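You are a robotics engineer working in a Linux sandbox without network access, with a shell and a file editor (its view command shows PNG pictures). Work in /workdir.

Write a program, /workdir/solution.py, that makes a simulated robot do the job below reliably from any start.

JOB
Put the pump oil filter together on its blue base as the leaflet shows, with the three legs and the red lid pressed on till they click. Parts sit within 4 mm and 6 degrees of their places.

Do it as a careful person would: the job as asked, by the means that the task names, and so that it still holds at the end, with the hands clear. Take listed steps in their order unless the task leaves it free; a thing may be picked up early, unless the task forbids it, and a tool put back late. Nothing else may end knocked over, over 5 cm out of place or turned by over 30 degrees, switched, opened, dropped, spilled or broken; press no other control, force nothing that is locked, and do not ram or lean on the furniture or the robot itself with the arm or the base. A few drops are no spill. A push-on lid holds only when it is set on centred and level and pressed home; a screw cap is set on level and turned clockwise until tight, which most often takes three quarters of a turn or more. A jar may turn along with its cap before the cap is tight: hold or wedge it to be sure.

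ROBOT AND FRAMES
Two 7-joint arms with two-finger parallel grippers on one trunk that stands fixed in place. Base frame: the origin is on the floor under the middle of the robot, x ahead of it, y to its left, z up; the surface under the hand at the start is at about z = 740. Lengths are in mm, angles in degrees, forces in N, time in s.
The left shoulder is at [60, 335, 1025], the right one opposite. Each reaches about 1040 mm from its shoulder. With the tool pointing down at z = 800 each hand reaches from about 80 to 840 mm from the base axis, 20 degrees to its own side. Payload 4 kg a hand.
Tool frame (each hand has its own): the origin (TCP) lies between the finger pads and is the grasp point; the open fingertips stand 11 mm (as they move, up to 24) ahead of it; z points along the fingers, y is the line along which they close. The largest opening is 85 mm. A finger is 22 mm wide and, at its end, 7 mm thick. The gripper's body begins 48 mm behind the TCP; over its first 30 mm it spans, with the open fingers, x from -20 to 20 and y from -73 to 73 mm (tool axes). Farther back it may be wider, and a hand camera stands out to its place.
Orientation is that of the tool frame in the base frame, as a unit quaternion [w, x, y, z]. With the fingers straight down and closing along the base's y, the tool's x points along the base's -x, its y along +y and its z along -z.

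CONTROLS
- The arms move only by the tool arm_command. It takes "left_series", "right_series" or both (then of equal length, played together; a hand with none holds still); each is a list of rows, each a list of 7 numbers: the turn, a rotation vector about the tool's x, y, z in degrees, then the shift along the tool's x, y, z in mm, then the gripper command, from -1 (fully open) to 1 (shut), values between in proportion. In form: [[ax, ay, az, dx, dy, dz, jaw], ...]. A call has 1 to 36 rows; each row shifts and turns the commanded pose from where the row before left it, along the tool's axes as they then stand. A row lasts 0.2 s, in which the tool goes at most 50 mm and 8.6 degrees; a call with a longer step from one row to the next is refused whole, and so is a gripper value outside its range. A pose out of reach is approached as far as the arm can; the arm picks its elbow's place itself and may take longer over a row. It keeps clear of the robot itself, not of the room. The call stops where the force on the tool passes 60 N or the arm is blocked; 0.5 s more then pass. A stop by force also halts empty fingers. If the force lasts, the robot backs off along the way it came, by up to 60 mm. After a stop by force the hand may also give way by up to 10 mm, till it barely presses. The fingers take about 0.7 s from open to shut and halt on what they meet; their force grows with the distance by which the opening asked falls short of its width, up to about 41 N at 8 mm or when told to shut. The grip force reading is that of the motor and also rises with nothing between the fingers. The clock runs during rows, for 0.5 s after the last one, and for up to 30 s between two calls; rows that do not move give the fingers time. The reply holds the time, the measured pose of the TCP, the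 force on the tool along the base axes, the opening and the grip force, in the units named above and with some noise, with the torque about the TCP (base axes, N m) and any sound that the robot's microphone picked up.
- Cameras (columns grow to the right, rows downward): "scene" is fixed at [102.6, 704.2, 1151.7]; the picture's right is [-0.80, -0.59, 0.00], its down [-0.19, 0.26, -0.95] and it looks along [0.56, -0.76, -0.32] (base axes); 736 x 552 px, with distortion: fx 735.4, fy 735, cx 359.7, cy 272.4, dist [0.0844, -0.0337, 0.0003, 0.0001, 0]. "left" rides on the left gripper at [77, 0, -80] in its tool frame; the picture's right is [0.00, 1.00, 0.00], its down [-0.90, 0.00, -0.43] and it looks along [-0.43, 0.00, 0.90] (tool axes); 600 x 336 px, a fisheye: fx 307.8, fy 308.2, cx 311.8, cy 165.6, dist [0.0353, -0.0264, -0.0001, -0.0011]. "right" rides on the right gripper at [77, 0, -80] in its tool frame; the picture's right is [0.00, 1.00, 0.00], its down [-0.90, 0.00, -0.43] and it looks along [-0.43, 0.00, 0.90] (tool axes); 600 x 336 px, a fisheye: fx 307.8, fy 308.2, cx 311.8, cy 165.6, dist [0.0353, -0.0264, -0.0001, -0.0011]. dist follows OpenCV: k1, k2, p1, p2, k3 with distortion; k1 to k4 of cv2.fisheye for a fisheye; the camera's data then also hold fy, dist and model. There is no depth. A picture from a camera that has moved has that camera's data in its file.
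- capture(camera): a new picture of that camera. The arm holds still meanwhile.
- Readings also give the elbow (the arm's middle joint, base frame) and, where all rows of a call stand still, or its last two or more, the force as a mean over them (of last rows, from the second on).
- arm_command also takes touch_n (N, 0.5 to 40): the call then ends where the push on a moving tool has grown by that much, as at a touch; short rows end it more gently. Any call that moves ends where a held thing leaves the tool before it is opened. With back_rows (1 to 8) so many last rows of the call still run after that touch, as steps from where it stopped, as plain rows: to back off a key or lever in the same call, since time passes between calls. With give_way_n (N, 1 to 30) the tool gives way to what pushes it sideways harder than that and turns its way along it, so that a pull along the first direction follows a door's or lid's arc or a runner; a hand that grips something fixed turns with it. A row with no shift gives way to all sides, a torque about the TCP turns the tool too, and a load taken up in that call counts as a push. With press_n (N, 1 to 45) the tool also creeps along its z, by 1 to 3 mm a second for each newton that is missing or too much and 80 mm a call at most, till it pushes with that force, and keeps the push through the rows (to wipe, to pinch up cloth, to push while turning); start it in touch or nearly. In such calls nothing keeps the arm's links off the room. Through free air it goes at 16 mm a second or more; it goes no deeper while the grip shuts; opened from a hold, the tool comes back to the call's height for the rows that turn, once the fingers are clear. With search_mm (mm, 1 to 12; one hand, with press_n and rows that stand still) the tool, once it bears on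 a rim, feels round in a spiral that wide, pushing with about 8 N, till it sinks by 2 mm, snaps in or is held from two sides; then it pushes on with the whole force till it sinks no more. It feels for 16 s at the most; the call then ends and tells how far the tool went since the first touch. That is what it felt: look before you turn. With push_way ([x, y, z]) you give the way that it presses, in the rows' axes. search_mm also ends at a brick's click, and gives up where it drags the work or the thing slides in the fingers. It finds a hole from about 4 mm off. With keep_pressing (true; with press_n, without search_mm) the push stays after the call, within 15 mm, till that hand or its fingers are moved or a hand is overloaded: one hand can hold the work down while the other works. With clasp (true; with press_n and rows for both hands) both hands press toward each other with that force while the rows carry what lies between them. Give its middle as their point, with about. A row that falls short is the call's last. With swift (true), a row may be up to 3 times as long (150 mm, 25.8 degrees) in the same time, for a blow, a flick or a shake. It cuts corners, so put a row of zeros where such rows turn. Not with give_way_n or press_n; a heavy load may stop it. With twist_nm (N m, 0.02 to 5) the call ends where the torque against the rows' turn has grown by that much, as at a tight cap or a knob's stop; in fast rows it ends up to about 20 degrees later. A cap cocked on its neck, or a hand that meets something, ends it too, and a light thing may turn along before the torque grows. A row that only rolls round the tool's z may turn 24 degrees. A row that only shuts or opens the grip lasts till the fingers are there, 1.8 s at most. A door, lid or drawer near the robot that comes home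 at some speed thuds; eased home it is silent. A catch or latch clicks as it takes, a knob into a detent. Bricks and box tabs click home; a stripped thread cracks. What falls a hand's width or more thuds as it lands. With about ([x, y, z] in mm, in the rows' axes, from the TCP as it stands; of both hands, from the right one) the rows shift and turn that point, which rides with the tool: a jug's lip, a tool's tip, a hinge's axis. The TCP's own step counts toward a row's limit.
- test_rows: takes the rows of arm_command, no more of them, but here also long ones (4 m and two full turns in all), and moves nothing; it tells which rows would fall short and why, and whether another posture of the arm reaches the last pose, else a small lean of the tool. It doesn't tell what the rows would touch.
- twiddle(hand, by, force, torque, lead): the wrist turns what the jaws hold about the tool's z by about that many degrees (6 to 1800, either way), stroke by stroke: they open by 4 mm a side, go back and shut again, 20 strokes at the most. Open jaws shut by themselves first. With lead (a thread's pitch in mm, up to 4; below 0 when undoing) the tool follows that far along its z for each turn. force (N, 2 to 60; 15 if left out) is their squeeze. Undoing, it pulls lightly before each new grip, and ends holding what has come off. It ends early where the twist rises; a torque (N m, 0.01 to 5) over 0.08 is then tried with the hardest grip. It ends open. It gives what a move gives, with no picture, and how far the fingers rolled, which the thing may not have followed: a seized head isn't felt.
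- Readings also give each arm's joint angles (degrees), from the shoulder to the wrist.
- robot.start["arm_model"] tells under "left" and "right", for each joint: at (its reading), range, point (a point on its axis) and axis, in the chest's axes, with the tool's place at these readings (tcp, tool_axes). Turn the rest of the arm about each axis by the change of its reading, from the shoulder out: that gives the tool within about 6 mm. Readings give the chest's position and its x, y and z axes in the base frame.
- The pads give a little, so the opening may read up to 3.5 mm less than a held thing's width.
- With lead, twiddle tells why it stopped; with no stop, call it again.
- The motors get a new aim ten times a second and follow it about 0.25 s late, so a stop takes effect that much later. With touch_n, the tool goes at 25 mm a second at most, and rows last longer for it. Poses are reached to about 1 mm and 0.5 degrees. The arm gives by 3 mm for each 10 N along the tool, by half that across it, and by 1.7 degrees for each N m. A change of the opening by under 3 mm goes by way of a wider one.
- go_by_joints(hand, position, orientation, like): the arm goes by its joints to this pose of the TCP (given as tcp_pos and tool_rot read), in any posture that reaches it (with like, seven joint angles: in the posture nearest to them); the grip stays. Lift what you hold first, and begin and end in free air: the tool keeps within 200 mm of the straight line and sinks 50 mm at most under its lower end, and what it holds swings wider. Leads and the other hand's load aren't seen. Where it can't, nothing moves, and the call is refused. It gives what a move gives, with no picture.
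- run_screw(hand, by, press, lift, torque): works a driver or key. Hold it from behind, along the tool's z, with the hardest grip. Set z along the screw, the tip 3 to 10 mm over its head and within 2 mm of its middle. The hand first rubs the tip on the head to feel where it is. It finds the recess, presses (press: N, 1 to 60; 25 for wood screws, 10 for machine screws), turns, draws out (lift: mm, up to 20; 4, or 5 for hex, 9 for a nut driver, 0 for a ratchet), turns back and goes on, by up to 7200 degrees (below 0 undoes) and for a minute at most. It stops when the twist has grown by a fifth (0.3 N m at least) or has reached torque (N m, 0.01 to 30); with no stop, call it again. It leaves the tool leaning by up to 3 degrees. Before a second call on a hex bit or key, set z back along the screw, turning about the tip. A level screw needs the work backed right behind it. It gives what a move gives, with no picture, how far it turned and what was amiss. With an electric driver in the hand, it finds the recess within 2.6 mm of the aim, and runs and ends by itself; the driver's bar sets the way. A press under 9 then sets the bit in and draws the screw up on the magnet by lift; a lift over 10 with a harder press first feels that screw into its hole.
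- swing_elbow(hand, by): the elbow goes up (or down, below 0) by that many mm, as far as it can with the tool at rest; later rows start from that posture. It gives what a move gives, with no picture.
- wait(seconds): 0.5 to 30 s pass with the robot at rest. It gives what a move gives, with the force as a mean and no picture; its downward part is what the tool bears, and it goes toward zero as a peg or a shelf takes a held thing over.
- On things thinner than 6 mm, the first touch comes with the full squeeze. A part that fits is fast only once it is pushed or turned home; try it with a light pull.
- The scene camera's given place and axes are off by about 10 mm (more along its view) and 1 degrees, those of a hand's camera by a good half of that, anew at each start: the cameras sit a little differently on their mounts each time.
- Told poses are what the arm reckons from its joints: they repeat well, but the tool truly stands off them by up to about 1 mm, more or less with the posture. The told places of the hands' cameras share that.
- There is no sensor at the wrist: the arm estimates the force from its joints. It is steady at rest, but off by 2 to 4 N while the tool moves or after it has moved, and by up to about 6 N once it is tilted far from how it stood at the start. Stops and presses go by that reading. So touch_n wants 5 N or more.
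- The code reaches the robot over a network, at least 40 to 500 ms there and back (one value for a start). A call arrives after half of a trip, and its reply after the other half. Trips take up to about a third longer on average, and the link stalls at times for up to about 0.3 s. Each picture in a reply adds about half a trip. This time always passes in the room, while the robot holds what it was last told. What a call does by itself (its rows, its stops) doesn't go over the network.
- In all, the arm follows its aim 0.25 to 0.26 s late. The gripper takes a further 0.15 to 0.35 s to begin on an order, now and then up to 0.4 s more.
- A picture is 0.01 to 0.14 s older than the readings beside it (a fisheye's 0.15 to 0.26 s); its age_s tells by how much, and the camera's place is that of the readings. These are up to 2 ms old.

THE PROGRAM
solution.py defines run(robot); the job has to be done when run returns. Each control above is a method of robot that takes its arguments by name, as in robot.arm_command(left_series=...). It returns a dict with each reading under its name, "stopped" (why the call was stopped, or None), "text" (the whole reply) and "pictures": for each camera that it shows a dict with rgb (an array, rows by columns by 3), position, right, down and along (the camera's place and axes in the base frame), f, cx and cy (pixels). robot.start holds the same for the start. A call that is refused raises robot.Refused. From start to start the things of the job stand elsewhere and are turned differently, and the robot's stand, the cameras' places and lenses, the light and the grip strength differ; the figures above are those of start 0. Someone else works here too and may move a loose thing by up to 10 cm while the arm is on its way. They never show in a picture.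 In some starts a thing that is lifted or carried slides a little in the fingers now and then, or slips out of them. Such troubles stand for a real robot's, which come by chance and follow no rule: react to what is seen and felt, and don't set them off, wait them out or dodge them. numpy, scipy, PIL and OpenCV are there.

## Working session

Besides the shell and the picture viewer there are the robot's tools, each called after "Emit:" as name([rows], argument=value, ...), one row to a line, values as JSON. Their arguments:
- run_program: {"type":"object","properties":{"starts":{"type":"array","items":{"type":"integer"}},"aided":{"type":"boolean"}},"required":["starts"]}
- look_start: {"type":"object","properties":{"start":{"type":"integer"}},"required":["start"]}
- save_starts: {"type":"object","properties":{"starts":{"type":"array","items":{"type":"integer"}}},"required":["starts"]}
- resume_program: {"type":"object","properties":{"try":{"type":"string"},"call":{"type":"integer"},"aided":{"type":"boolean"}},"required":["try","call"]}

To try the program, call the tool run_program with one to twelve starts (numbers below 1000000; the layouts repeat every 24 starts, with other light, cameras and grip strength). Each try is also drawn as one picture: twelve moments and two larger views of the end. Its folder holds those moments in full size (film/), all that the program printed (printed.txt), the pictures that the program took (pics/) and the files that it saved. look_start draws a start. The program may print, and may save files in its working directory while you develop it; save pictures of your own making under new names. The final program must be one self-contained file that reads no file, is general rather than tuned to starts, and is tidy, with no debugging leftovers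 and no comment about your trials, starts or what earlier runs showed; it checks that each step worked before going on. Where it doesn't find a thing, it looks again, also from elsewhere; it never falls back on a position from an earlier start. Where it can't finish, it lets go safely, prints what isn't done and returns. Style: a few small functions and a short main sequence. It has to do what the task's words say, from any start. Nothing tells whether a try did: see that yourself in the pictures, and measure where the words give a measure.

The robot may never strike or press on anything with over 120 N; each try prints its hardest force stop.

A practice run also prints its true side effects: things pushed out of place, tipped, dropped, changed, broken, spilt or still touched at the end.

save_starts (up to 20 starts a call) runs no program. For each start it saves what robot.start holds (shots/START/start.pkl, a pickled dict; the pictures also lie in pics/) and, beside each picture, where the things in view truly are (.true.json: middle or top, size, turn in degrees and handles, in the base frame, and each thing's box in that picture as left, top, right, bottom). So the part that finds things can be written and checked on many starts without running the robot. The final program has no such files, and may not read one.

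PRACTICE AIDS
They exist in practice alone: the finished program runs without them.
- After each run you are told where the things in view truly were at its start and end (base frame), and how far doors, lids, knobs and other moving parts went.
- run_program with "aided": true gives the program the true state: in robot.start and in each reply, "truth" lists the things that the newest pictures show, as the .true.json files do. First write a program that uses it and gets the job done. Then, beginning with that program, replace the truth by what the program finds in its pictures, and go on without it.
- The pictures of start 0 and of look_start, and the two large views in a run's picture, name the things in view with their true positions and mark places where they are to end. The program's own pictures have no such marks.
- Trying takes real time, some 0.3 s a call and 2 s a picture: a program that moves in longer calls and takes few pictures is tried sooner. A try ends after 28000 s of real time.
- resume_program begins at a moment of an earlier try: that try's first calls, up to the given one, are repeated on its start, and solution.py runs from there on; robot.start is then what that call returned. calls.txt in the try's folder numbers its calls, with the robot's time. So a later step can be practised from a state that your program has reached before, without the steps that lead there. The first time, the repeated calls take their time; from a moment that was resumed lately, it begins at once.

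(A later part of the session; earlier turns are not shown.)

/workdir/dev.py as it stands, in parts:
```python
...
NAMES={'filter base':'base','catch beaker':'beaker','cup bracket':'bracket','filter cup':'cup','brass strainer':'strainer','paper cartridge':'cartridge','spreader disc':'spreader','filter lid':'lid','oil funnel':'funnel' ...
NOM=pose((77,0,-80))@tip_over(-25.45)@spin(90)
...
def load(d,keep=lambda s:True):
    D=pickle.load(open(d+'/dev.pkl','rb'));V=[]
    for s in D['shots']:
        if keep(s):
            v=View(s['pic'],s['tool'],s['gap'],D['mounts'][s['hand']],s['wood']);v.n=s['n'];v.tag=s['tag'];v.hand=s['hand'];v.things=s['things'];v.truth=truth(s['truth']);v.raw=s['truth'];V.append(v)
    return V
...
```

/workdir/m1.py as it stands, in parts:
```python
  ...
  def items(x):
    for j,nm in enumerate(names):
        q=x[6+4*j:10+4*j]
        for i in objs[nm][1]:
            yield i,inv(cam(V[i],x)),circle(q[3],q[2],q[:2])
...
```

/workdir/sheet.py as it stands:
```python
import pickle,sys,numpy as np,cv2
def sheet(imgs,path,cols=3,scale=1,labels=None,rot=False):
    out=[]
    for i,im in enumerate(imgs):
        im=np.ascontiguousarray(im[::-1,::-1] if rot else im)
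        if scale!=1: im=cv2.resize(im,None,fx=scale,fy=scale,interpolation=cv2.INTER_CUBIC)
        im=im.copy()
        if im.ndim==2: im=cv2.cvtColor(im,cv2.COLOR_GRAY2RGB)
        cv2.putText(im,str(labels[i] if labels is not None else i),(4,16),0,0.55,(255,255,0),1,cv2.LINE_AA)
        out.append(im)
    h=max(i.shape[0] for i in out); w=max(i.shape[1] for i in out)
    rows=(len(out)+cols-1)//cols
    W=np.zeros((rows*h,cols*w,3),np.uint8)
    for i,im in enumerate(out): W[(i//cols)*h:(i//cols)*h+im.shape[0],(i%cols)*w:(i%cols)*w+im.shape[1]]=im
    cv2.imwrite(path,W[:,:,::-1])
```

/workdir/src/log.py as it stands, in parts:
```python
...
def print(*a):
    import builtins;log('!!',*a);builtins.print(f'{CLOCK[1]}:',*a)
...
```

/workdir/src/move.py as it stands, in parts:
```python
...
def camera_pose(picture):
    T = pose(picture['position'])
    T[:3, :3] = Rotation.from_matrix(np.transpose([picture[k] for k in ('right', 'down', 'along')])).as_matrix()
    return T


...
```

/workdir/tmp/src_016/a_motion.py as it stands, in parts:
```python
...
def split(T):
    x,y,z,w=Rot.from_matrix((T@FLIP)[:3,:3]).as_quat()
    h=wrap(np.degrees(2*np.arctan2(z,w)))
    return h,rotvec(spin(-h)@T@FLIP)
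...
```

Emit:
run_program(starts=[112,113,114,115,116,117,118,119,120,121,122,123])

```text
start 112: the program ran to its end; ended at 460 s after 204 calls; force stops 0; side effects: none; picture: runs/025_start112/film.png
truly, at the start (base frame, mm): filter base middle [649.0, -96.0, 753.0], turned 5.0 degrees; catch beaker middle [593.0, 271.0, 779.0], turned 73.0 degrees; cup bracket middle [470.0, 42.0, 744.0], turned 89.0 degrees; filter cup middle [726.0, -335.0, 783.0], turned 153.0 degrees; brass strainer middle [426.0, -128.0, 745.0], turned -59.0 degrees; paper cartridge middle [365.0, -255.0, 766.0], turned -126.0 degrees; spreader disc middle [638.0, -257.0, 745.0], turned -27.0 degrees; oil funnel middle [621.0, 116.0, 768.0], turned 136.0 degrees; stand leg middle [731.0, 230.0, 813.0], turned 90.0 degrees; stand leg middle [731.0, 185.0, 813.0], turned 90.0 degrees; stand leg middle [731.0, 140.0, 813.0], turned 90.0 degrees; filter lid middle [526.0, -256.0, 754.0], turned -179.0 degrees; tall rotor middle [576.0, -500.0, 752.0], turned -90.0 degrees; short rotor middle [676.0, -500.0, 748.0], turned -90.0 degrees; tall stator middle [526.0, -600.0, 752.0], turned -90.0 degrees; short stator middle [626.0, -600.0, 748.0], turned -90.0 degrees
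truly, at the end (base frame, mm): filter base middle [649.0, -96.0, 753.0], turned 5.0 degrees; catch beaker middle [651.0, -112.0, 790.0], turned 60.0 degrees; cup bracket middle [650.0, -94.0, 861.0], turned 5.0 degrees; filter cup middle [652.0, -111.0, 886.0], turned 158.0 degrees; brass strainer middle [651.0, -112.0, 852.0], turned -55.0 degrees; paper cartridge middle [653.0, -111.0, 883.0], turned -128.0 degrees; spreader disc middle [653.0, -111.0, 914.0], turned -22.0 degrees; oil funnel middle [653.0, -111.0, 957.0], turned 136.0 degrees; stand leg middle [597.0, -142.0, 812.0], turned 92.0 degrees; stand leg middle [645.0, -50.0, 812.0], turned 85.0 degrees; stand leg middle [708.0, -133.0, 812.0], turned 55.0 degrees; filter lid middle [652.0, -111.0, 934.0], turned 178.0 degrees; tall rotor middle [576.0, -500.0, 752.0], turned -90.0 degrees; tall stator middle [526.0, -600.0, 752.0], turned -90.0 degrees; short stator middle [626.0, -600.0, 748.0], turned -90.0 degrees; short rotor middle [676.0, -500.0, 748.0], turned -90.0 degrees
The filter is put together.

start 113: the program ran to its end; ended at 453 s after 202 calls; force stops 0; side effects: none; picture: runs/025_start113/film.png
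truly, at the start (base frame, mm): filter base middle [601.0, 27.0, 753.0], turned 180.0 degrees; catch beaker middle [724.0, 390.0, 779.0], turned -128.0 degrees; cup bracket middle [577.0, 191.0, 744.0], turned 167.0 degrees; filter cup middle [664.0, -118.0, 783.0], turned -84.0 degrees; brass strainer middle [616.0, -268.0, 745.0], turned 133.0 degrees; paper cartridge middle [433.0, -272.0, 766.0], turned 19.0 degrees; spreader disc middle [699.0, -247.0, 745.0], turned 56.0 degrees; oil funnel middle [440.0, 143.0, 768.0], turned -122.0 degrees; stand leg middle [731.0, 280.0, 813.0], turned 90.0 degrees; stand leg middle [731.0, 235.0, 813.0], turned 90.0 degrees; stand leg middle [731.0, 190.0, 813.0], turned 90.0 degrees; filter lid middle [433.0, -77.0, 754.0], turned -151.0 degrees; tall rotor middle [576.0, -450.0, 752.0], turned -90.0 degrees; short rotor middle [676.0, -450.0, 748.0], turned -90.0 degrees; filter leaflet middle [893.0, 42.0, 873.0], turned -89.0 degrees; tall stator middle [526.0, -550.0, 752.0], turned -90.0 degrees
truly, at the end (base frame, mm): filter base middle [601.0, 27.0, 753.0], turned 180.0 degrees; catch beaker middle [601.0, 42.0, 790.0], turned -122.0 degrees; cup bracket middle [602.0, 23.0, 861.0], turned 180.0 degrees; filter cup middle [603.0, 41.0, 886.0], turned -60.0 degrees; brass strainer middle [603.0, 42.0, 852.0], turned 151.0 degrees; paper cartridge middle [604.0, 41.0, 883.0], turned 4.0 degrees; spreader disc middle [604.0, 41.0, 914.0], turned 53.0 degrees; oil funnel middle [604.0, 40.0, 957.0], turned -116.0 degrees; stand leg middle [657.0, 67.0, 812.0], turned 87.0 degrees; stand leg middle [601.0, -20.0, 812.0], turned 89.0 degrees; stand leg middle [545.0, 68.0, 812.0], turned 98.0 degrees; filter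 lid middle [603.0, 41.0, 934.0], turned -146.0 degrees; tall stator middle [526.0, -550.0, 752.0], turned -90.0 degrees; tall rotor middle [576.0, -450.0, 752.0], turned -90.0 degrees; short stator middle [626.0, -550.0, 748.0], turned -90.0 degrees; short rotor middle [676.0, -450.0, 748.0], turned -90.0 degrees
The filter is put together.

start 114: the program ran to its end; ended at 628 s after 287 calls; force stops 0; side effects: none; picture: runs/025_start114/film.png
truly, at the start (base frame, mm): filter base middle [643.0, -12.0, 753.0], turned -109.0 degrees; catch beaker middle [468.0, 274.0, 779.0], turned -55.0 degrees; cup bracket middle [403.0, 117.0, 744.0], turned 147.0 degrees; filter cup middle [451.0, -38.0, 783.0], turned -95.0 degrees; brass strainer middle [600.0, -357.0, 745.0], turned 124.0 degrees; paper cartridge middle [627.0, -237.0, 766.0], turned 82.0 degrees; spreader disc middle [728.0, -224.0, 745.0], turned -143.0 degrees; oil funnel middle [440.0, 187.0, 757.0], turned 148.0 degrees; stand leg middle [731.0, 280.0, 813.0], turned 90.0 degrees; stand leg middle [731.0, 235.0, 813.0], turned 90.0 degrees; stand leg middle [731.0, 190.0, 813.0], turned 90.0 degrees; filter lid middle [474.0, -222.0, 754.0], turned 9.0 degrees; tall rotor middle [576.0, -450.0, 752.0], turned -90.0 degrees; short rotor middle [676.0, -450.0, 748.0], turned -90.0 degrees; tall stator middle [526.0, -550.0, 752.0], turned -90.0 degrees; short stator middle [626.0, -550.0, 748.0], turned -90.0 degrees
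truly, at the end (base frame, mm): filter base middle [643.0, -12.0, 753.0], turned -109.0 degrees; catch beaker middle [629.0, -8.0, 790.0], turned -50.0 degrees; cup bracket middle [646.0, -13.0, 861.0], turned -108.0 degrees; filter cup middle [630.0, -7.0, 886.0], turned 165.0 degrees; brass strainer middle [630.0, -6.0, 852.0], turned 139.0 degrees; paper cartridge middle [630.0, -7.0, 883.0], turned 71.0 degrees; spreader disc middle [630.0, -7.0, 914.0], turned -146.0 degrees; oil funnel middle [631.0, -7.0, 957.0], turned 96.0 degrees; stand leg middle [622.0, 54.0, 812.0], turned 85.0 degrees; stand leg middle [687.0, -27.0, 812.0], turned 42.0 degrees; stand leg middle [586.0, -52.0, 812.0], turned 91.0 degrees; filter lid middle [630.0, -7.0, 934.0], turned -3.0 degrees; tall stator middle [526.0, -550.0, 752.0], turned -90.0 degrees; tall rotor middle [576.0, -450.0, 752.0], turned -90.0 degrees; short stator middle [626.0, -550.0, 748.0], turned -90.0 degrees; short rotor middle [676.0, -450.0, 748.0], turned -90.0 degrees
the cup slipped out
the strainer slipped out
The filter is put together.

start 115: the program ran to its end; ended at 467 s after 209 calls; force stops 0; side effects: none; picture: runs/025_start115/film.png
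truly, at the start (base frame, mm): filter base middle [679.0, -111.0, 753.0], turned -4.0 degrees; catch beaker middle [708.0, 263.0, 779.0], turned 7.0 degrees; cup bracket middle [483.0, 65.0, 744.0], turned 129.0 degrees; filter cup middle [503.0, -407.0, 783.0], turned 12.0 degrees; brass strainer middle [798.0, -408.0, 745.0], turned -26.0 degrees; paper cartridge middle [611.0, -249.0, 766.0], turned -100.0 degrees; spreader disc middle [450.0, -300.0, 745.0], turned 33.0 degrees; oil funnel middle [671.0, 170.0, 768.0], turned -115.0 degrees; stand leg middle [731.0, 180.0, 813.0], turned 90.0 degrees; stand leg middle [731.0, 135.0, 813.0], turned 90.0 degrees; stand leg middle [731.0, 90.0, 813.0], turned 90.0 degrees; filter lid middle [517.0, -150.0, 754.0], turned 50.0 degrees; tall rotor middle [576.0, -550.0, 752.0], turned -90.0 degrees; tall stator middle [526.0, -650.0, 752.0], turned -90.0 degrees; short rotor middle [676.0, -550.0, 748.0], turned -90.0 degrees; short stator middle [626.0, -650.0, 748.0], turned -90.0 degrees
truly, at the end (base frame, mm): filter base middle [680.0, -111.0, 753.0], turned -4.0 degrees; catch beaker middle [679.0, -127.0, 790.0], turned -27.0 degrees; cup bracket middle [681.0, -108.0, 861.0], turned -4.0 degrees; filter cup middle [680.0, -126.0, 886.0], turned 3.0 degrees; brass strainer middle [681.0, -125.0, 852.0], turned -29.0 degrees; paper cartridge middle [680.0, -125.0, 883.0], turned -90.0 degrees; spreader disc middle [681.0, -125.0, 914.0], turned 46.0 degrees; oil funnel middle [681.0, -126.0, 957.0], turned -110.0 degrees; stand leg middle [621.0, -148.0, 812.0], turned 83.0 degrees; stand leg middle [683.0, -64.0, 812.0], turned 68.0 degrees; stand leg middle [732.0, -156.0, 812.0], turned 47.0 degrees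; filter lid middle [680.0, -126.0, 934.0], turned 58.0 degrees; tall rotor middle [576.0, -550.0, 752.0], turned -90.0 degrees; tall stator middle [526.0, -650.0, 752.0], turned -90.0 degrees; short rotor middle [676.0, -550.0, 748.0], turned -90.0 degrees; short stator middle [626.0, -650.0, 748.0], turned -90.0 degrees
The filter is put together.

start 116: the program ran to its end; ended at 478 s after 199 calls; force stops 0; side effects: none; picture: runs/025_start116/film.png
truly, at the start (base frame, mm): filter base middle [626.0, 9.0, 753.0], turned -93.0 degrees; catch beaker middle [866.0, 184.0, 779.0], turned -101.0 degrees; cup bracket middle [446.0, 1.0, 744.0], turned -171.0 degrees; filter cup middle [459.0, -154.0, 783.0], turned -155.0 degrees; brass strainer middle [512.0, -368.0, 745.0], turned 72.0 degrees; paper cartridge middle [724.0, -211.0, 766.0], turned -98.0 degrees; spreader disc middle [614.0, -345.0, 745.0], turned -18.0 degrees; oil funnel middle [502.0, 135.0, 768.0], turned -12.0 degrees; stand leg middle [731.0, 180.0, 813.0], turned 90.0 degrees; stand leg middle [731.0, 135.0, 813.0], turned 90.0 degrees; stand leg middle [731.0, 90.0, 813.0], turned 90.0 degrees; filter lid middle [646.0, -227.0, 754.0], turned -84.0 degrees; tall rotor middle [576.0, -550.0, 752.0], turned -90.0 degrees; short rotor middle [676.0, -550.0, 748.0], turned -90.0 degrees
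truly, at the end (base frame, mm): filter base middle [626.0, 9.0, 753.0], turned -93.0 degrees; catch beaker middle [612.0, 10.0, 790.0], turned -101.0 degrees; cup bracket middle [630.0, 9.0, 861.0], turned -93.0 degrees; filter cup middle [613.0, 10.0, 886.0], turned -152.0 degrees; paper cartridge middle [613.0, 10.0, 883.0], turned -93.0 degrees; spreader disc middle [614.0, 9.0, 914.0], turned -15.0 degrees; oil funnel middle [613.0, 10.0, 957.0], turned -6.0 degrees; stand leg middle [588.0, 67.0, 812.0], turned 82.0 degrees; stand leg middle [673.0, 7.0, 812.0], turned 94.0 degrees; stand leg middle [582.0, -45.0, 812.0], turned 106.0 degrees; filter lid middle [613.0, 10.0, 934.0], turned -83.0 degrees; tall rotor middle [576.0, -550.0, 752.0], turned -90.0 degrees; tall stator middle [526.0, -650.0, 752.0], turned -90.0 degrees; short rotor middle [676.0, -550.0, 748.0], turned -90.0 degrees; short stator middle [626.0, -650.0, 748.0], turned -90.0 degrees
The filter is put together.

start 117: the program ran to its end; ended at 487 s after 203 calls; force stops 0; side effects: none; picture: runs/025_start117/film.png
truly, at the start (base frame, mm): filter base middle [691.0, 40.0, 753.0], turned -90.0 degrees; catch beaker middle [736.0, 393.0, 779.0], turned 65.0 degrees; cup bracket middle [536.0, 244.0, 744.0], turned -11.0 degrees; filter cup middle [675.0, -261.0, 783.0], turned 102.0 degrees; brass strainer middle [445.0, 37.0, 745.0], turned 165.0 degrees; paper cartridge middle [502.0, -95.0, 766.0], turned -142.0 degrees; spreader disc middle [529.0, -270.0, 745.0], turned 8.0 degrees; oil funnel middle [574.0, -7.0, 768.0], turned 20.0 degrees; stand leg middle [781.0, 330.0, 813.0], turned 90.0 degrees; stand leg middle [781.0, 285.0, 813.0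], turned 90.0 degrees; stand leg middle [781.0, 240.0, 813.0], turned 90.0 degrees; filter lid middle [683.0, -121.0, 754.0], turned 82.0 degrees; tall rotor middle [626.0, -400.0, 752.0], turned -90.0 degrees
truly, at the end (base frame, mm): filter base middle [691.0, 40.0, 753.0], turned -90.0 degrees; catch beaker middle [677.0, 40.0, 790.0], turned 55.0 degrees; cup bracket middle [695.0, 40.0, 861.0], turned -90.0 degrees; filter cup middle [678.0, 40.0, 886.0], turned 114.0 degrees; paper cartridge middle [678.0, 38.0, 883.0], turned -143.0 degrees; spreader disc middle [678.0, 38.0, 914.0], turned 67.0 degrees; oil funnel middle [678.0, 39.0, 957.0], turned 17.0 degrees; stand leg middle [650.0, 96.0, 812.0], turned 70.0 degrees; stand leg middle [738.0, 40.0, 812.0], turned 117.0 degrees; stand leg middle [650.0, -16.0, 812.0], turned 89.0 degrees; filter lid middle [678.0, 40.0, 934.0], turned 81.0 degrees; tall stator middle [576.0, -500.0, 752.0], turned -90.0 degrees; tall rotor middle [626.0, -400.0, 752.0], turned -90.0 degrees; end cover middle [571.0, -660.0, 749.0], turned -90.0 degrees; short stator middle [676.0, -500.0, 748.0], turned -90.0 degrees; short rotor middle [726.0, -400.0, 748.0], turned -90.0 degrees
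The filter is put together.

start 118: the program ran to its end; ended at 532 s after 207 calls; force stops 0; side effects: none; picture: runs/025_start118/film.png
truly, at the start (base frame, mm): filter base middle [487.0, -174.0, 753.0], turned -159.0 degrees; catch beaker middle [618.0, 346.0, 779.0], turned 147.0 degrees; cup bracket middle [638.0, 163.0, 744.0], turned 94.0 degrees; filter cup middle [705.0, -203.0, 783.0], turned -114.0 degrees; brass strainer middle [762.0, -348.0, 745.0], turned 152.0 degrees; paper cartridge middle [697.0, 11.0, 766.0], turned -74.0 degrees; spreader disc middle [604.0, 12.0, 745.0], turned -104.0 degrees; oil funnel middle [447.0, 21.0, 768.0], turned -47.0 degrees; stand leg middle [731.0, 280.0, 813.0], turned 90.0 degrees; stand leg middle [731.0, 235.0, 813.0], turned 90.0 degrees; stand leg middle [731.0, 190.0, 813.0], turned 90.0 degrees; filter lid middle [725.0, -99.0, 754.0], turned 27.0 degrees; tall rotor middle [576.0, -450.0, 752.0], turned -90.0 degrees
truly, at the end (base frame, mm): filter base middle [487.0, -174.0, 753.0], turned -158.0 degrees; catch beaker middle [482.0, -160.0, 790.0], turned 148.0 degrees; cup bracket middle [489.0, -176.0, 861.0], turned -158.0 degrees; filter cup middle [483.0, -159.0, 886.0], turned -110.0 degrees; brass strainer middle [482.0, -159.0, 852.0], turned 157.0 degrees; paper cartridge middle [483.0, -159.0, 883.0], turned -70.0 degrees; spreader disc middle [484.0, -159.0, 914.0], turned -109.0 degrees; oil funnel middle [483.0, -159.0, 957.0], turned -53.0 degrees; stand leg middle [524.0, -115.0, 812.0], turned 75.0 degrees; stand leg middle [504.0, -218.0, 812.0], turned 34.0 degrees; stand leg middle [420.0, -156.0, 812.0], turned 69.0 degrees; filter lid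 middle [483.0, -159.0, 934.0], turned 39.0 degrees; tall stator middle [526.0, -550.0, 752.0], turned -90.0 degrees; tall rotor middle [576.0, -450.0, 752.0], turned -90.0 degrees; short stator middle [626.0, -550.0, 748.0], turned -90.0 degrees; short rotor middle [676.0, -450.0, 748.0], turned -90.0 degrees
The filter is put together.

start 119: the program ran to its end; ended at 547 s after 228 calls; force stops 0; side effects: none; picture: runs/025_start119/film.png
truly, at the start (base frame, mm): filter base middle [673.0, -80.0, 753.0], turned -79.0 degrees; catch beaker middle [632.0, 137.0, 779.0], turned 93.0 degrees; cup bracket middle [380.0, 34.0, 744.0], turned 14.0 degrees; filter cup middle [518.0, -61.0, 783.0], turned -56.0 degrees; brass strainer middle [503.0, -265.0, 745.0], turned -167.0 degrees; paper cartridge middle [699.0, -317.0, 766.0], turned -143.0 degrees; spreader disc middle [709.0, -228.0, 745.0], turned -6.0 degrees; oil funnel middle [575.0, 286.0, 768.0], turned -60.0 degrees; stand leg middle [731.0, 230.0, 813.0], turned 90.0 degrees; stand leg middle [731.0, 185.0, 813.0], turned 90.0 degrees; stand leg middle [731.0, 140.0, 813.0], turned 90.0 degrees; filter lid middle [486.0, -388.0, 754.0], turned -73.0 degrees; tall rotor middle [576.0, -500.0, 752.0], turned -90.0 degrees; short rotor middle [676.0, -500.0, 748.0], turned -90.0 degrees; tall stator middle [526.0, -600.0, 752.0], turned -90.0 degrees
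truly, at the end (base frame, mm): filter base middle [673.0, -80.0, 753.0], turned -79.0 degrees; catch beaker middle [659.0, -83.0, 790.0], turned 52.0 degrees; cup bracket middle [677.0, -79.0, 861.0], turned -79.0 degrees; filter cup middle [660.0, -83.0, 886.0], turned -61.0 degrees; brass strainer middle [660.0, -83.0, 852.0], turned -171.0 degrees; paper cartridge middle [660.0, -82.0, 883.0], turned -151.0 degrees; spreader disc middle [661.0, -83.0, 914.0], turned -9.0 degrees; oil funnel middle [660.0, -83.0, 957.0], turned -61.0 degrees; stand leg middle [623.0, -32.0, 812.0], turned 99.0 degrees; stand leg middle [719.0, -71.0, 812.0], turned 55.0 degrees; stand leg middle [643.0, -142.0, 812.0], turned 86.0 degrees; filter lid middle [660.0, -83.0, 934.0], turned -62.0 degrees; tall rotor middle [576.0, -500.0, 752.0], turned -90.0 degrees; tall stator middle [526.0, -600.0, 752.0], turned -90.0 degrees; short stator middle [626.0, -600.0, 748.0], turned -90.0 degrees; short rotor middle [676.0, -500.0, 748.0], turned -90.0 degrees
the leg slipped out
The filter is put together.

start 120: the program ran to its end; ended at 548 s after 218 calls; force stops 0; side effects: none; picture: runs/025_start120/film.png
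truly, at the start (base frame, mm): filter base middle [632.0, -47.0, 753.0], turned -158.0 degrees; catch beaker middle [589.0, 201.0, 779.0], turned -76.0 degrees; cup bracket middle [427.0, -50.0, 744.0], turned 146.0 degrees; filter cup middle [736.0, -202.0, 783.0], turned 88.0 degrees; brass strainer middle [458.0, 179.0, 745.0], turned -114.0 degrees; paper cartridge middle [654.0, -189.0, 766.0], turned 92.0 degrees; spreader disc middle [411.0, -192.0, 745.0], turned -12.0 degrees; oil funnel middle [489.0, -70.0, 768.0], turned -11.0 degrees; stand leg middle [731.0, 280.0, 813.0], turned 90.0 degrees; stand leg middle [731.0, 235.0, 813.0], turned 90.0 degrees; stand leg middle [731.0, 190.0, 813.0], turned 90.0 degrees; filter lid middle [534.0, -244.0, 754.0], turned -176.0 degrees; tall rotor middle [576.0, -450.0, 752.0], turned -90.0 degrees; short rotor middle [676.0, -450.0, 748.0], turned -90.0 degrees; tall stator middle [526.0, -550.0, 752.0], turned -90.0 degrees; short stator middle [626.0, -550.0, 748.0], turned -90.0 degrees
truly, at the end (base frame, mm): filter base middle [632.0, -47.0, 753.0], turned -159.0 degrees; catch beaker middle [628.0, -33.0, 790.0], turned -87.0 degrees; cup bracket middle [634.0, -50.0, 861.0], turned -159.0 degrees; filter cup middle [628.0, -33.0, 886.0], turned 88.0 degrees; paper cartridge middle [627.0, -33.0, 883.0], turned 85.0 degrees; oil funnel middle [628.0, -33.0, 957.0], turned -82.0 degrees; stand leg middle [669.0, 12.0, 812.0], turned 65.0 degrees; stand leg middle [649.0, -91.0, 812.0], turned 99.0 degrees; stand leg middle [565.0, -29.0, 812.0], turned 107.0 degrees; filter lid middle [628.0, -33.0, 934.0], turned -179.0 degrees; tall stator middle [526.0, -550.0, 752.0], turned -90.0 degrees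; tall rotor middle [576.0, -450.0, 752.0], turned -90.0 degrees; short stator middle [626.0, -550.0, 748.0], turned -90.0 degrees; short rotor middle [676.0, -450.0, 748.0], turned -90.0 degrees; end cover middle [521.0, -710.0, 749.0], turned -90.0 degrees
The filter is put together.

start 121: the program ran to its end; ended at 475 s after 198 calls; force stops 0; side effects: none; picture: runs/025_start121/film.png
truly, at the start (base frame, mm): filter base middle [629.0, -26.0, 753.0], turned -68.0 degrees; catch beaker middle [414.0, 213.0, 779.0], turned 2.0 degrees; cup bracket middle [559.0, 164.0, 744.0], turned 8.0 degrees; filter cup middle [661.0, -250.0, 783.0], turned 178.0 degrees; brass strainer middle [733.0, -348.0, 745.0], turned -47.0 degrees; paper cartridge middle [587.0, -161.0, 766.0], turned 3.0 degrees; spreader disc middle [487.0, -200.0, 745.0], turned -75.0 degrees; oil funnel middle [625.0, 349.0, 768.0], turned -149.0 degrees; stand leg middle [731.0, 280.0, 813.0], turned 90.0 degrees; stand leg middle [731.0, 235.0, 813.0], turned 90.0 degrees; stand leg middle [731.0, 190.0, 813.0], turned 90.0 degrees; filter lid middle [463.0, -73.0, 754.0], turned 95.0 degrees; tall rotor middle [576.0, -450.0, 752.0], turned -90.0 degrees; short rotor middle [676.0, -450.0, 748.0], turned -90.0 degrees; tall stator middle [526.0, -550.0, 752.0], turned -90.0 degrees
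truly, at the end (base frame, mm): filter base middle [629.0, -26.0, 753.0], turned -68.0 degrees; catch beaker middle [616.0, -32.0, 790.0], turned -5.0 degrees; cup bracket middle [633.0, -25.0, 861.0], turned -67.0 degrees; filter cup middle [617.0, -32.0, 886.0], turned -177.0 degrees; brass strainer middle [616.0, -32.0, 852.0], turned -57.0 degrees; paper cartridge middle [616.0, -32.0, 883.0], turned -3.0 degrees; spreader disc middle [617.0, -32.0, 914.0], turned -66.0 degrees; oil funnel middle [618.0, -32.0, 957.0], turned -174.0 degrees; stand leg middle [570.0, 10.0, 812.0], turned 91.0 degrees; stand leg middle [673.0, -8.0, 812.0], turned 111.0 degrees; stand leg middle [613.0, -94.0, 812.0], turned 77.0 degrees; filter lid middle [617.0, -32.0, 934.0], turned 93.0 degrees; tall stator middle [526.0, -550.0, 752.0], turned -90.0 degrees; tall rotor middle [576.0, -450.0, 752.0], turned -90.0 degrees; short stator middle [626.0, -550.0, 748.0], turned -90.0 degrees; short rotor middle [676.0, -450.0, 748.0], turned -90.0 degrees
The filter is put together.

start 122: the program ran to its end; ended at 619 s after 241 calls; force stops 0; side effects: none; picture: runs/025_start122/film.png
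truly, at the start (base frame, mm): filter base middle [660.0, 28.0, 753.0], turned -99.0 degrees; catch beaker middle [583.0, 364.0, 779.0], turned -68.0 degrees; cup bracket middle [541.0, 211.0, 744.0], turned 167.0 degrees; filter cup middle [432.0, -257.0, 783.0], turned -41.0 degrees; brass strainer middle [714.0, -127.0, 745.0], turned -167.0 degrees; paper cartridge middle [501.0, -131.0, 766.0], turned 143.0 degrees; spreader disc middle [384.0, 75.0, 745.0], turned 1.0 degrees; oil funnel middle [507.0, 157.0, 768.0], turned 153.0 degrees; stand leg middle [731.0, 330.0, 813.0], turned 90.0 degrees; stand leg middle [731.0, 285.0, 813.0], turned 90.0 degrees; stand leg middle [731.0, 240.0, 813.0], turned 90.0 degrees; filter lid middle [791.0, -213.0, 754.0], turned 35.0 degrees; tall rotor middle [576.0, -400.0, 752.0], turned -90.0 degrees; short rotor middle [676.0, -400.0, 748.0], turned -90.0 degrees; tall stator middle [526.0, -500.0, 752.0], turned -90.0 degrees; short stator middle [626.0, -500.0, 748.0], turned -90.0 degrees
truly, at the end (base frame, mm): filter base middle [660.0, 28.0, 753.0], turned -99.0 degrees; catch beaker middle [646.0, 30.0, 790.0], turned -79.0 degrees; cup bracket middle [664.0, 27.0, 861.0], turned -99.0 degrees; filter cup middle [647.0, 30.0, 886.0], turned -43.0 degrees; brass strainer middle [647.0, 30.0, 852.0], turned -159.0 degrees; paper cartridge middle [648.0, 29.0, 883.0], turned 148.0 degrees; spreader disc middle [648.0, 30.0, 914.0], turned -10.0 degrees; oil funnel middle [648.0, 30.0, 957.0], turned 150.0 degrees; stand leg middle [628.0, 89.0, 812.0], turned 102.0 degrees; stand leg middle [706.0, 20.0, 812.0], turned 49.0 degrees; stand leg middle [611.0, -21.0, 812.0], turned 77.0 degrees; filter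 lid middle [647.0, 30.0, 934.0], turned 26.0 degrees; tall stator middle [526.0, -500.0, 752.0], turned -90.0 degrees; tall rotor middle [576.0, -400.0, 752.0], turned -90.0 degrees; short stator middle [626.0, -500.0, 748.0], turned -90.0 degrees; end cover middle [521.0, -660.0, 749.0], turned -90.0 degrees
the beaker is not where it was
The filter is put together.

start 123: the program ran to its end; ended at 551 s after 213 calls; force stops 0; side effects: none; picture: runs/025_start123/film.png
truly, at the start (base frame, mm): filter base middle [446.0, -23.0, 753.0], turned -164.0 degrees; catch beaker middle [852.0, 266.0, 779.0], turned -125.0 degrees; cup bracket middle [624.0, -43.0, 744.0], turned 88.0 degrees; filter cup middle [667.0, -260.0, 783.0], turned 61.0 degrees; brass strainer middle [435.0, -334.0, 745.0], turned 59.0 degrees; paper cartridge middle [436.0, -253.0, 766.0], turned 9.0 degrees; spreader disc middle [627.0, -354.0, 745.0], turned 112.0 degrees; oil funnel middle [584.0, -170.0, 768.0], turned -2.0 degrees; stand leg middle [731.0, 230.0, 813.0], turned 90.0 degrees; stand leg middle [731.0, 185.0, 813.0], turned 90.0 degrees; stand leg middle [731.0, 140.0, 813.0], turned 90.0 degrees; filter lid middle [734.0, -71.0, 754.0], turned -79.0 degrees; tall rotor middle [576.0, -500.0, 752.0], turned -90.0 degrees; short rotor middle [676.0, -500.0, 748.0], turned -90.0 degrees; tall stator middle [526.0, -600.0, 752.0], turned -90.0 degrees; short stator middle [626.0, -600.0, 748.0], turned -90.0 degrees
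truly, at the end (base frame, mm): filter base middle [446.0, -23.0, 753.0], turned -164.0 degrees; catch beaker middle [442.0, -8.0, 790.0], turned -123.0 degrees; cup bracket middle [447.0, -25.0, 861.0], turned -164.0 degrees; filter cup middle [443.0, -7.0, 886.0], turned 58.0 degrees; brass strainer middle [443.0, -6.0, 852.0], turned 79.0 degrees; paper cartridge middle [443.0, -8.0, 883.0], turned 16.0 degrees; spreader disc middle [443.0, -6.0, 914.0], turned 122.0 degrees; oil funnel middle [443.0, -7.0, 957.0], turned -6.0 degrees; stand leg middle [488.0, 33.0, 812.0], turned 88.0 degrees; stand leg middle [459.0, -68.0, 812.0], turned 93.0 degrees; stand leg middle [380.0, 1.0, 812.0], turned 82.0 degrees; filter lid middle [443.0, -7.0, 934.0], turned -87.0 degrees; tall rotor middle [576.0, -500.0, 752.0], turned -90.0 degrees; tall stator middle [526.0, -600.0, 752.0], turned -90.0 degrees; short stator middle [626.0, -600.0, 748.0], turned -90.0 degrees; short rotor middle [676.0, -500.0, 748.0], turned -90.0 degrees
The filter is put together.
```

```bash
cd /workdir && ls runs/025_start116 && ls runs/025_start116/pics | tail -5 && sed -n '150,156p' runs/025_start116/calls.txt | cut -c1-260; for r in runs/025_start*; do echo -n "$(basename $r):$(grep -ciE 'snap|click' $r/calls.txt) "; done; cat R
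```

```text
calls.txt
film
film.png
pics
printed.txt
solution.py
222_left.png
228_left.json
228_left.png
230_left.json
230_left.png
150 369.3 s arm_command
151 369.6 s capture
152 374.3 s arm_command
153 374.6 s capture
154 378.9 s arm_command
155 379.1 s capture
156 381.2 s arm_command
025_start112:0 025_start113:0 025_start114:0 025_start115:0 025_start116:0 025_start117:0 025_start118:0 025_start119:0 025_start120:0 025_start121:0 025_start122:0 025_start123:0 #!/bin/bash
# summary of a batch
for d in runs/$1_start*; do echo "$d: $(grep -h '!!' $d/log.txt | sed -E 's/^ *([0-9]+) +[0-9.]+ !! /\1 /' | tr '\n' ';' | cut -c1-300)"; done
```

```bash
cd /workdir && cat > t37.py <<'E'
from dev import *
from PIL import Image
AX={116:(613,10),117:(678,39),120:(628,-33)}
ims=[];L=[]
for st,ax in AX.items():
    rows=[]
    for f in sorted(glob.glob(f'runs/025_start{st}/pics/*_[lr]*.json')):
        p=json.load(open(f));n=int(f.split('/')[-1][:3])
        try: C=camera_pose(p)
        except Exception as e: print(f,list(p));break
        tool=C@inv(NOM)
        if norm(tool[:2,3]-ax)<35 and tool[2,3]>930: rows.append((n,f,tool[2,3]))
    print(st,[(n,int(z)) for n,f,z in rows])
    for n,f,z in rows[-12:]:
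        im=np.array(Image.open(f[:-5]+'.png').convert('RGB'))[110:300,210:410];ims.append(im);L.append(f'{st}:{n}')
    while len(ims)%6: ims.append(0*ims[0]);L.append('')
sheet(ims,'tmp/a.png',6,labels=L)
E
python t37.py
```

```text
116 [(16, 932), (21, 932), (36, 944), (39, 934), (41, 944), (81, 970), (137, 975), (143, 990), (156, 988), (162, 1025), (172, 1027), (177, 1027), (188, 989), (194, 1025), (204, 986), (210, 988), (222, 1044), (228, 1059)]
117 [(16, 936), (21, 935), (39, 937), (139, 977), (145, 993), (158, 989), (163, 1026), (173, 1026), (179, 1025), (193, 991), (198, 1025), (208, 988), (215, 989), (227, 1046), (232, 1061)]
120 [(16, 947), (19, 936), (21, 948), (36, 960), (41, 959), (157, 977), (163, 992), (176, 992), (182, 1026), (194, 1026), (199, 1026), (210, 990), (215, 1025), (225, 988), (232, 988), (244, 1045), (249, 1060)]
```

View /workdir/tmp/a.png

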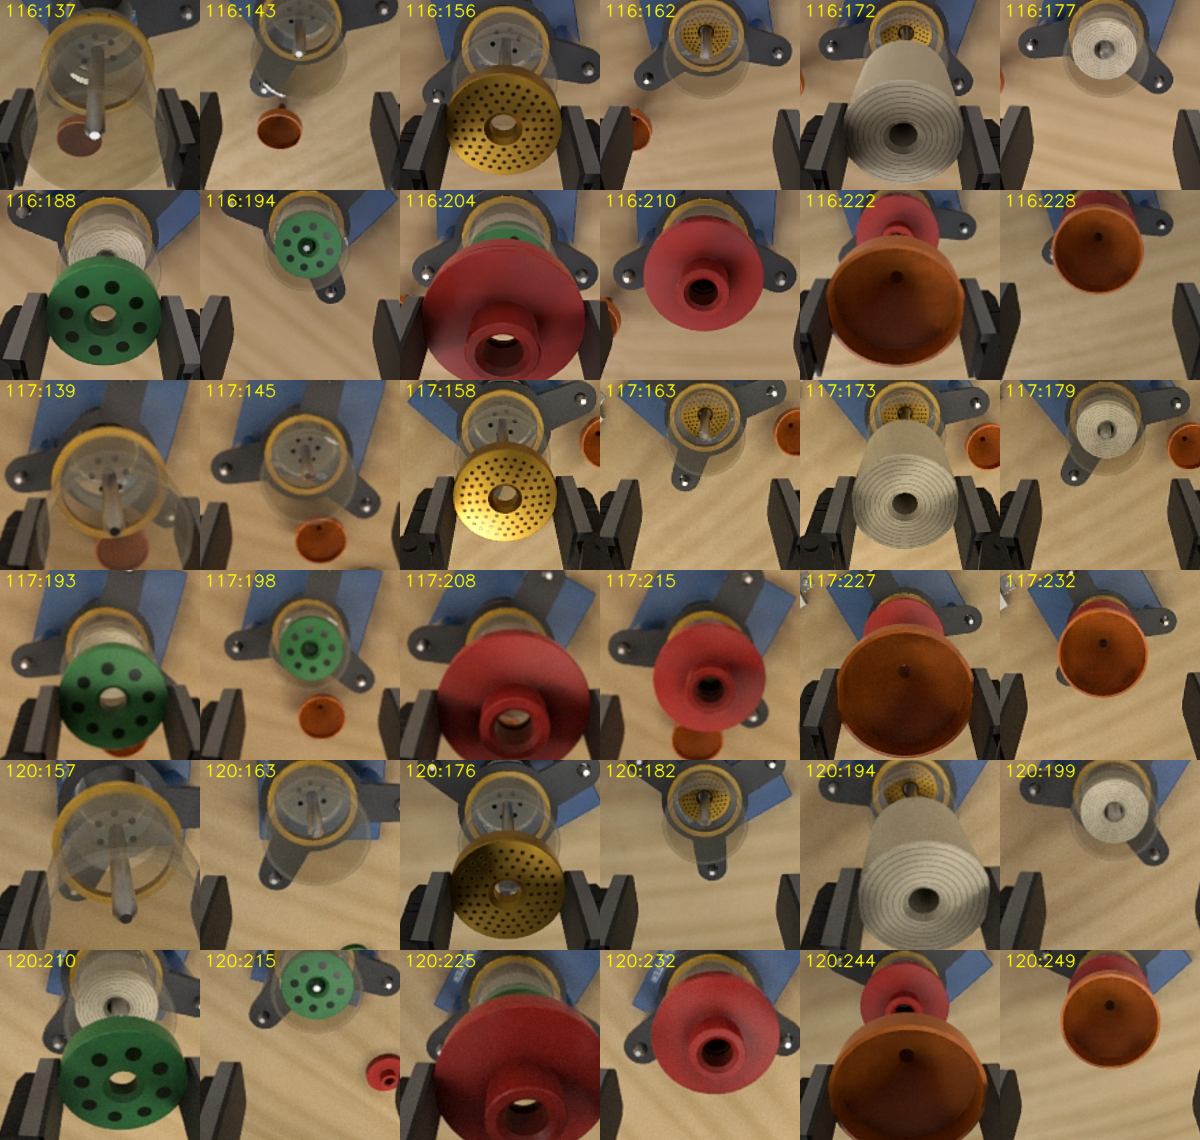

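```bash
cd /workdir && cat > t38.py <<'E'
from dev import *
R={};E={}
for d in sorted(glob.glob('runs/021_start*')+glob.glob('runs/024_start*')):
    D=pickle.load(open(d+'/dev.pkl','rb'));S=[s for s in D['shots'] if 'inspect' in s['tag']]
    legs=[t['centre'][:2] for s in S[-1:] for t in s['truth'] if t['name']=='stand leg' and t['centre'][2]==812]
    base=[t for s in S for t in s['truth'] if t['name']=='filter base'][-1]
    a=np.radians(base['yaw']+90);way=np.array([np.cos(a),np.sin(a)])
    axis=np.array(base['centre'][:2])-14.5*way
    Z=dict(beaker=790,bracket=861,cup=886,strainer=852,cartridge=883,spreader=914,lid=934,funnel=957);order=list(Z)
    seen=set()
    for s in S:
        here={NAMES[t['name']]:np.array(t['centre'][:2])-axis-(17.9*way if t['name']=='cup bracket' else 0) for t in s['truth'] if NAMES.get(t['name']) in Z and abs(t['centre'][2]-Z[NAMES[t['name']]])<2}
        here={k:v for k,v in here.items() if norm(v)<6}
        if not here: continue
        stage=max(here,key=order.index)
        if stage in seen: continue
        seen.add(stage)
        for k,v in here.items(): R.setdefault((stage,k),[]).append(v)
        b=[T for n,T in s['things'] if n=='base'][0];E.setdefault(stage,[]).append(b[:2,3]-axis)
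for st in order:
    print(f'after {st:9s} base est {np.mean(E[st],0)}',' '.join(f"{k[:4]}{np.mean(R[st,k],0)}" for k in order if (st,k) in R and k!='beaker' or k==st))
print({k:round(max(map(norm,R['funnel',k])),1) for k in order if ('funnel',k) in R})
E
python t38.py; grep -h -E "shift.press" runs/024_start6*/log.txt | grep "35" | cut -c1-130; grep -h -B12 "press 16 {'touch_n': 35}" runs/024_start64/log.txt | cut -c1-170
```

```text
after beaker    base est [-0.52 -0.03] beak[ 0.4  -0.08]
after bracket   base est [-0.13  0.11] brac[0.37 0.1 ]
after cup       base est [-0.07 -0.2 ] brac[0.45 0.01] cup[0.53 0.26]
after strainer  base est [-0.09 -0.05] brac[0.41 0.01] cup[0.4  0.22] stra[0.36 0.34]
after cartridge base est [0.23 0.02] brac[0.45 0.01] cup[0.53 0.3 ] stra[0.44 0.34] cart[ 0.94 -0.16]
after spreader  base est [-0.03 -0.06] brac[0.45 0.01] cup[0.53 0.3 ] stra[0.44 0.34] cart[ 0.99 -0.16] spre[0.78 0.05]
after lid       base est [-0.04 -0.16] brac[0.41 0.01] cup[0.99 0.3 ] stra[0.86 0.42] cart[1.44 0.01] spre[1.36 0.22] lid[0.99 0.3 ]
after funnel    base est [0.24 0.08] brac[0.45 0.01] cup[1.15 0.17] stra[0.94 0.3 ] cart[ 1.57 -0.16] spre[1.57 0.05] lid[1.15 0.17] funn[1.49 0.05]
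{'beaker': np.float64(2.0), 'bracket': np.float64(1.7), 'cup': np.float64(2.8), 'strainer': np.float64(2.8), 'cartridge': np.float64(3.7), 'spreader': np.float64(3.7), 'lid': np.float64(2.8), 'funnel': np.float64(3.1)}
224  515.1   l shift.press 16 {'touch_n': 35} [677.8  44.5 937.5] F [-0.9  5.4 21.7] gap 59.5 q [ 18  53 -26  49  27  74 -42]  sna
187  532.8   r shift.press 16 {'touch_n': 35} [691.1 -61.9 930.5] F [-1.1 -2.6 14.8] gap 59.5 q [ 17  53 -22  48  22  74 -30]  sna
176  425.0   r shift.press 16 {'touch_n': 35} [ 652.1 -111.1  934.2] F [-5.3 -1.4 23.8] gap 59.2 q [ 24  49   9  51  -7  79 -53]  
199  441.1   l shift.press 16 {'touch_n': 35} [601.7  40.3 926.4] F [-0.8 -0.1 11. ] gap 59.5 q [ 30  47   4  57  -3  76 -10]  sna
213  482.7   r shift.press 16 {'touch_n': 35} [629.3  -5.1 929.5] F [-1.6 -0.2 15.1] gap 59.7 q [ 24  50 -19  55  21  72 -50]  sna
239  531.9   r shift.press 16 {'touch_n': 35} [ 677.5 -126.3  940.2] F [-6.8 -5.6 29.2] gap 59.6 q [  7  48 -21  57  13  70  20]  
177  403.7   r shift.press 16 {'touch_n': 35} [613.   11.4 937.9] F [-7.7 -5.1 29.7] gap 58.9 q [ 25  54 -20  44  17  84 -42]  sna
204  479.2   r shift.press 16 {'touch_n': 35} [675.5  39.  931.8] F [ 1.3 -0.6 14.9] gap 59.5 q [ 34  50   3  51   3  62 -22]  sna
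166  396.8 == PLAN lid right grasp [ 0.  0. 21.] lean 0 head -41 seat
167  401.6   r take.travel 17  [ 526.9 -256.6  829.4] F [1.7 0.5 0.2] gap 82.4 q [ 14  37   9  99  -7  45 -44]  
168  401.6 recheck 0.88 lid@[ 525.6 -255.1  740. ] t0.0 ERR[-0.3  0.9  0. ] t0 moved [-0.4  0.6  0. ]
169  406.2   r shift.take 18 {'touch_n': 8} [ 525.8 -254.4  761.2] F [2.  0.9 0.6] gap 82.4 q [ 15  44  10 102 -11  36 -49]  
170  406.2 recheck 0.86 lid@[ 525.3 -254.4  740. ] t0.0 ERR[-0.7  1.6  0. ] t0 moved [-0.3  0.7  0. ]
171  408.3   r take.grip 1  [ 525.9 -254.4  761.3] F [2.  0.7 0.9] gap 59.6 q [ 15  44  10 102 -11  35 -49]  
172  415.2   r bring.travel 31  [ 652.8 -112.2  985.2] F [ 1.2  0.4 -0.4] gap 59.6 q [ 23  49  10  43  -7  89 -54]  
173  415.2 in_fingers 0.87 lid@[ 652.5 -111.9  964.1] t0.1 ERR[-1.5  1.1  0. ] t0 moved [-0.   0.   0.2]
173  415.2 recheck 0.81 bracket@[ 650.8 -111.7  856.7] t0.6 ERR[-0.7  0.2  0.2] t0 moved [-0.1  0.1 -0. ]
174  417.0   r put.lower 3  [ 652.  -111.1  982.1] F [1.4 0.2 0.5] gap 59.6 q [ 24  49  10  44  -7  88 -54]  
175  421.1   r put.lower 23 {'touch_n': 8} [ 651.7 -110.7  942.6] F [0.9 1.1 0.9] gap 59.6 q [ 24  50   9  49  -8  82 -53] STOP touch 
175  421.1 lower True off [-0.3  0.9  1. ] lid@[ 651.6 -111.2  920.5] t0.1 ERR[ -2.4   1.8 -43.5] t0
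176  425.0   r shift.press 16 {'touch_n': 35} [ 652.1 -111.1  934.2] F [-5.3 -1.4 23.8] gap 59.2 q [ 24  49   9  51  -7  79 -53]  snap
```

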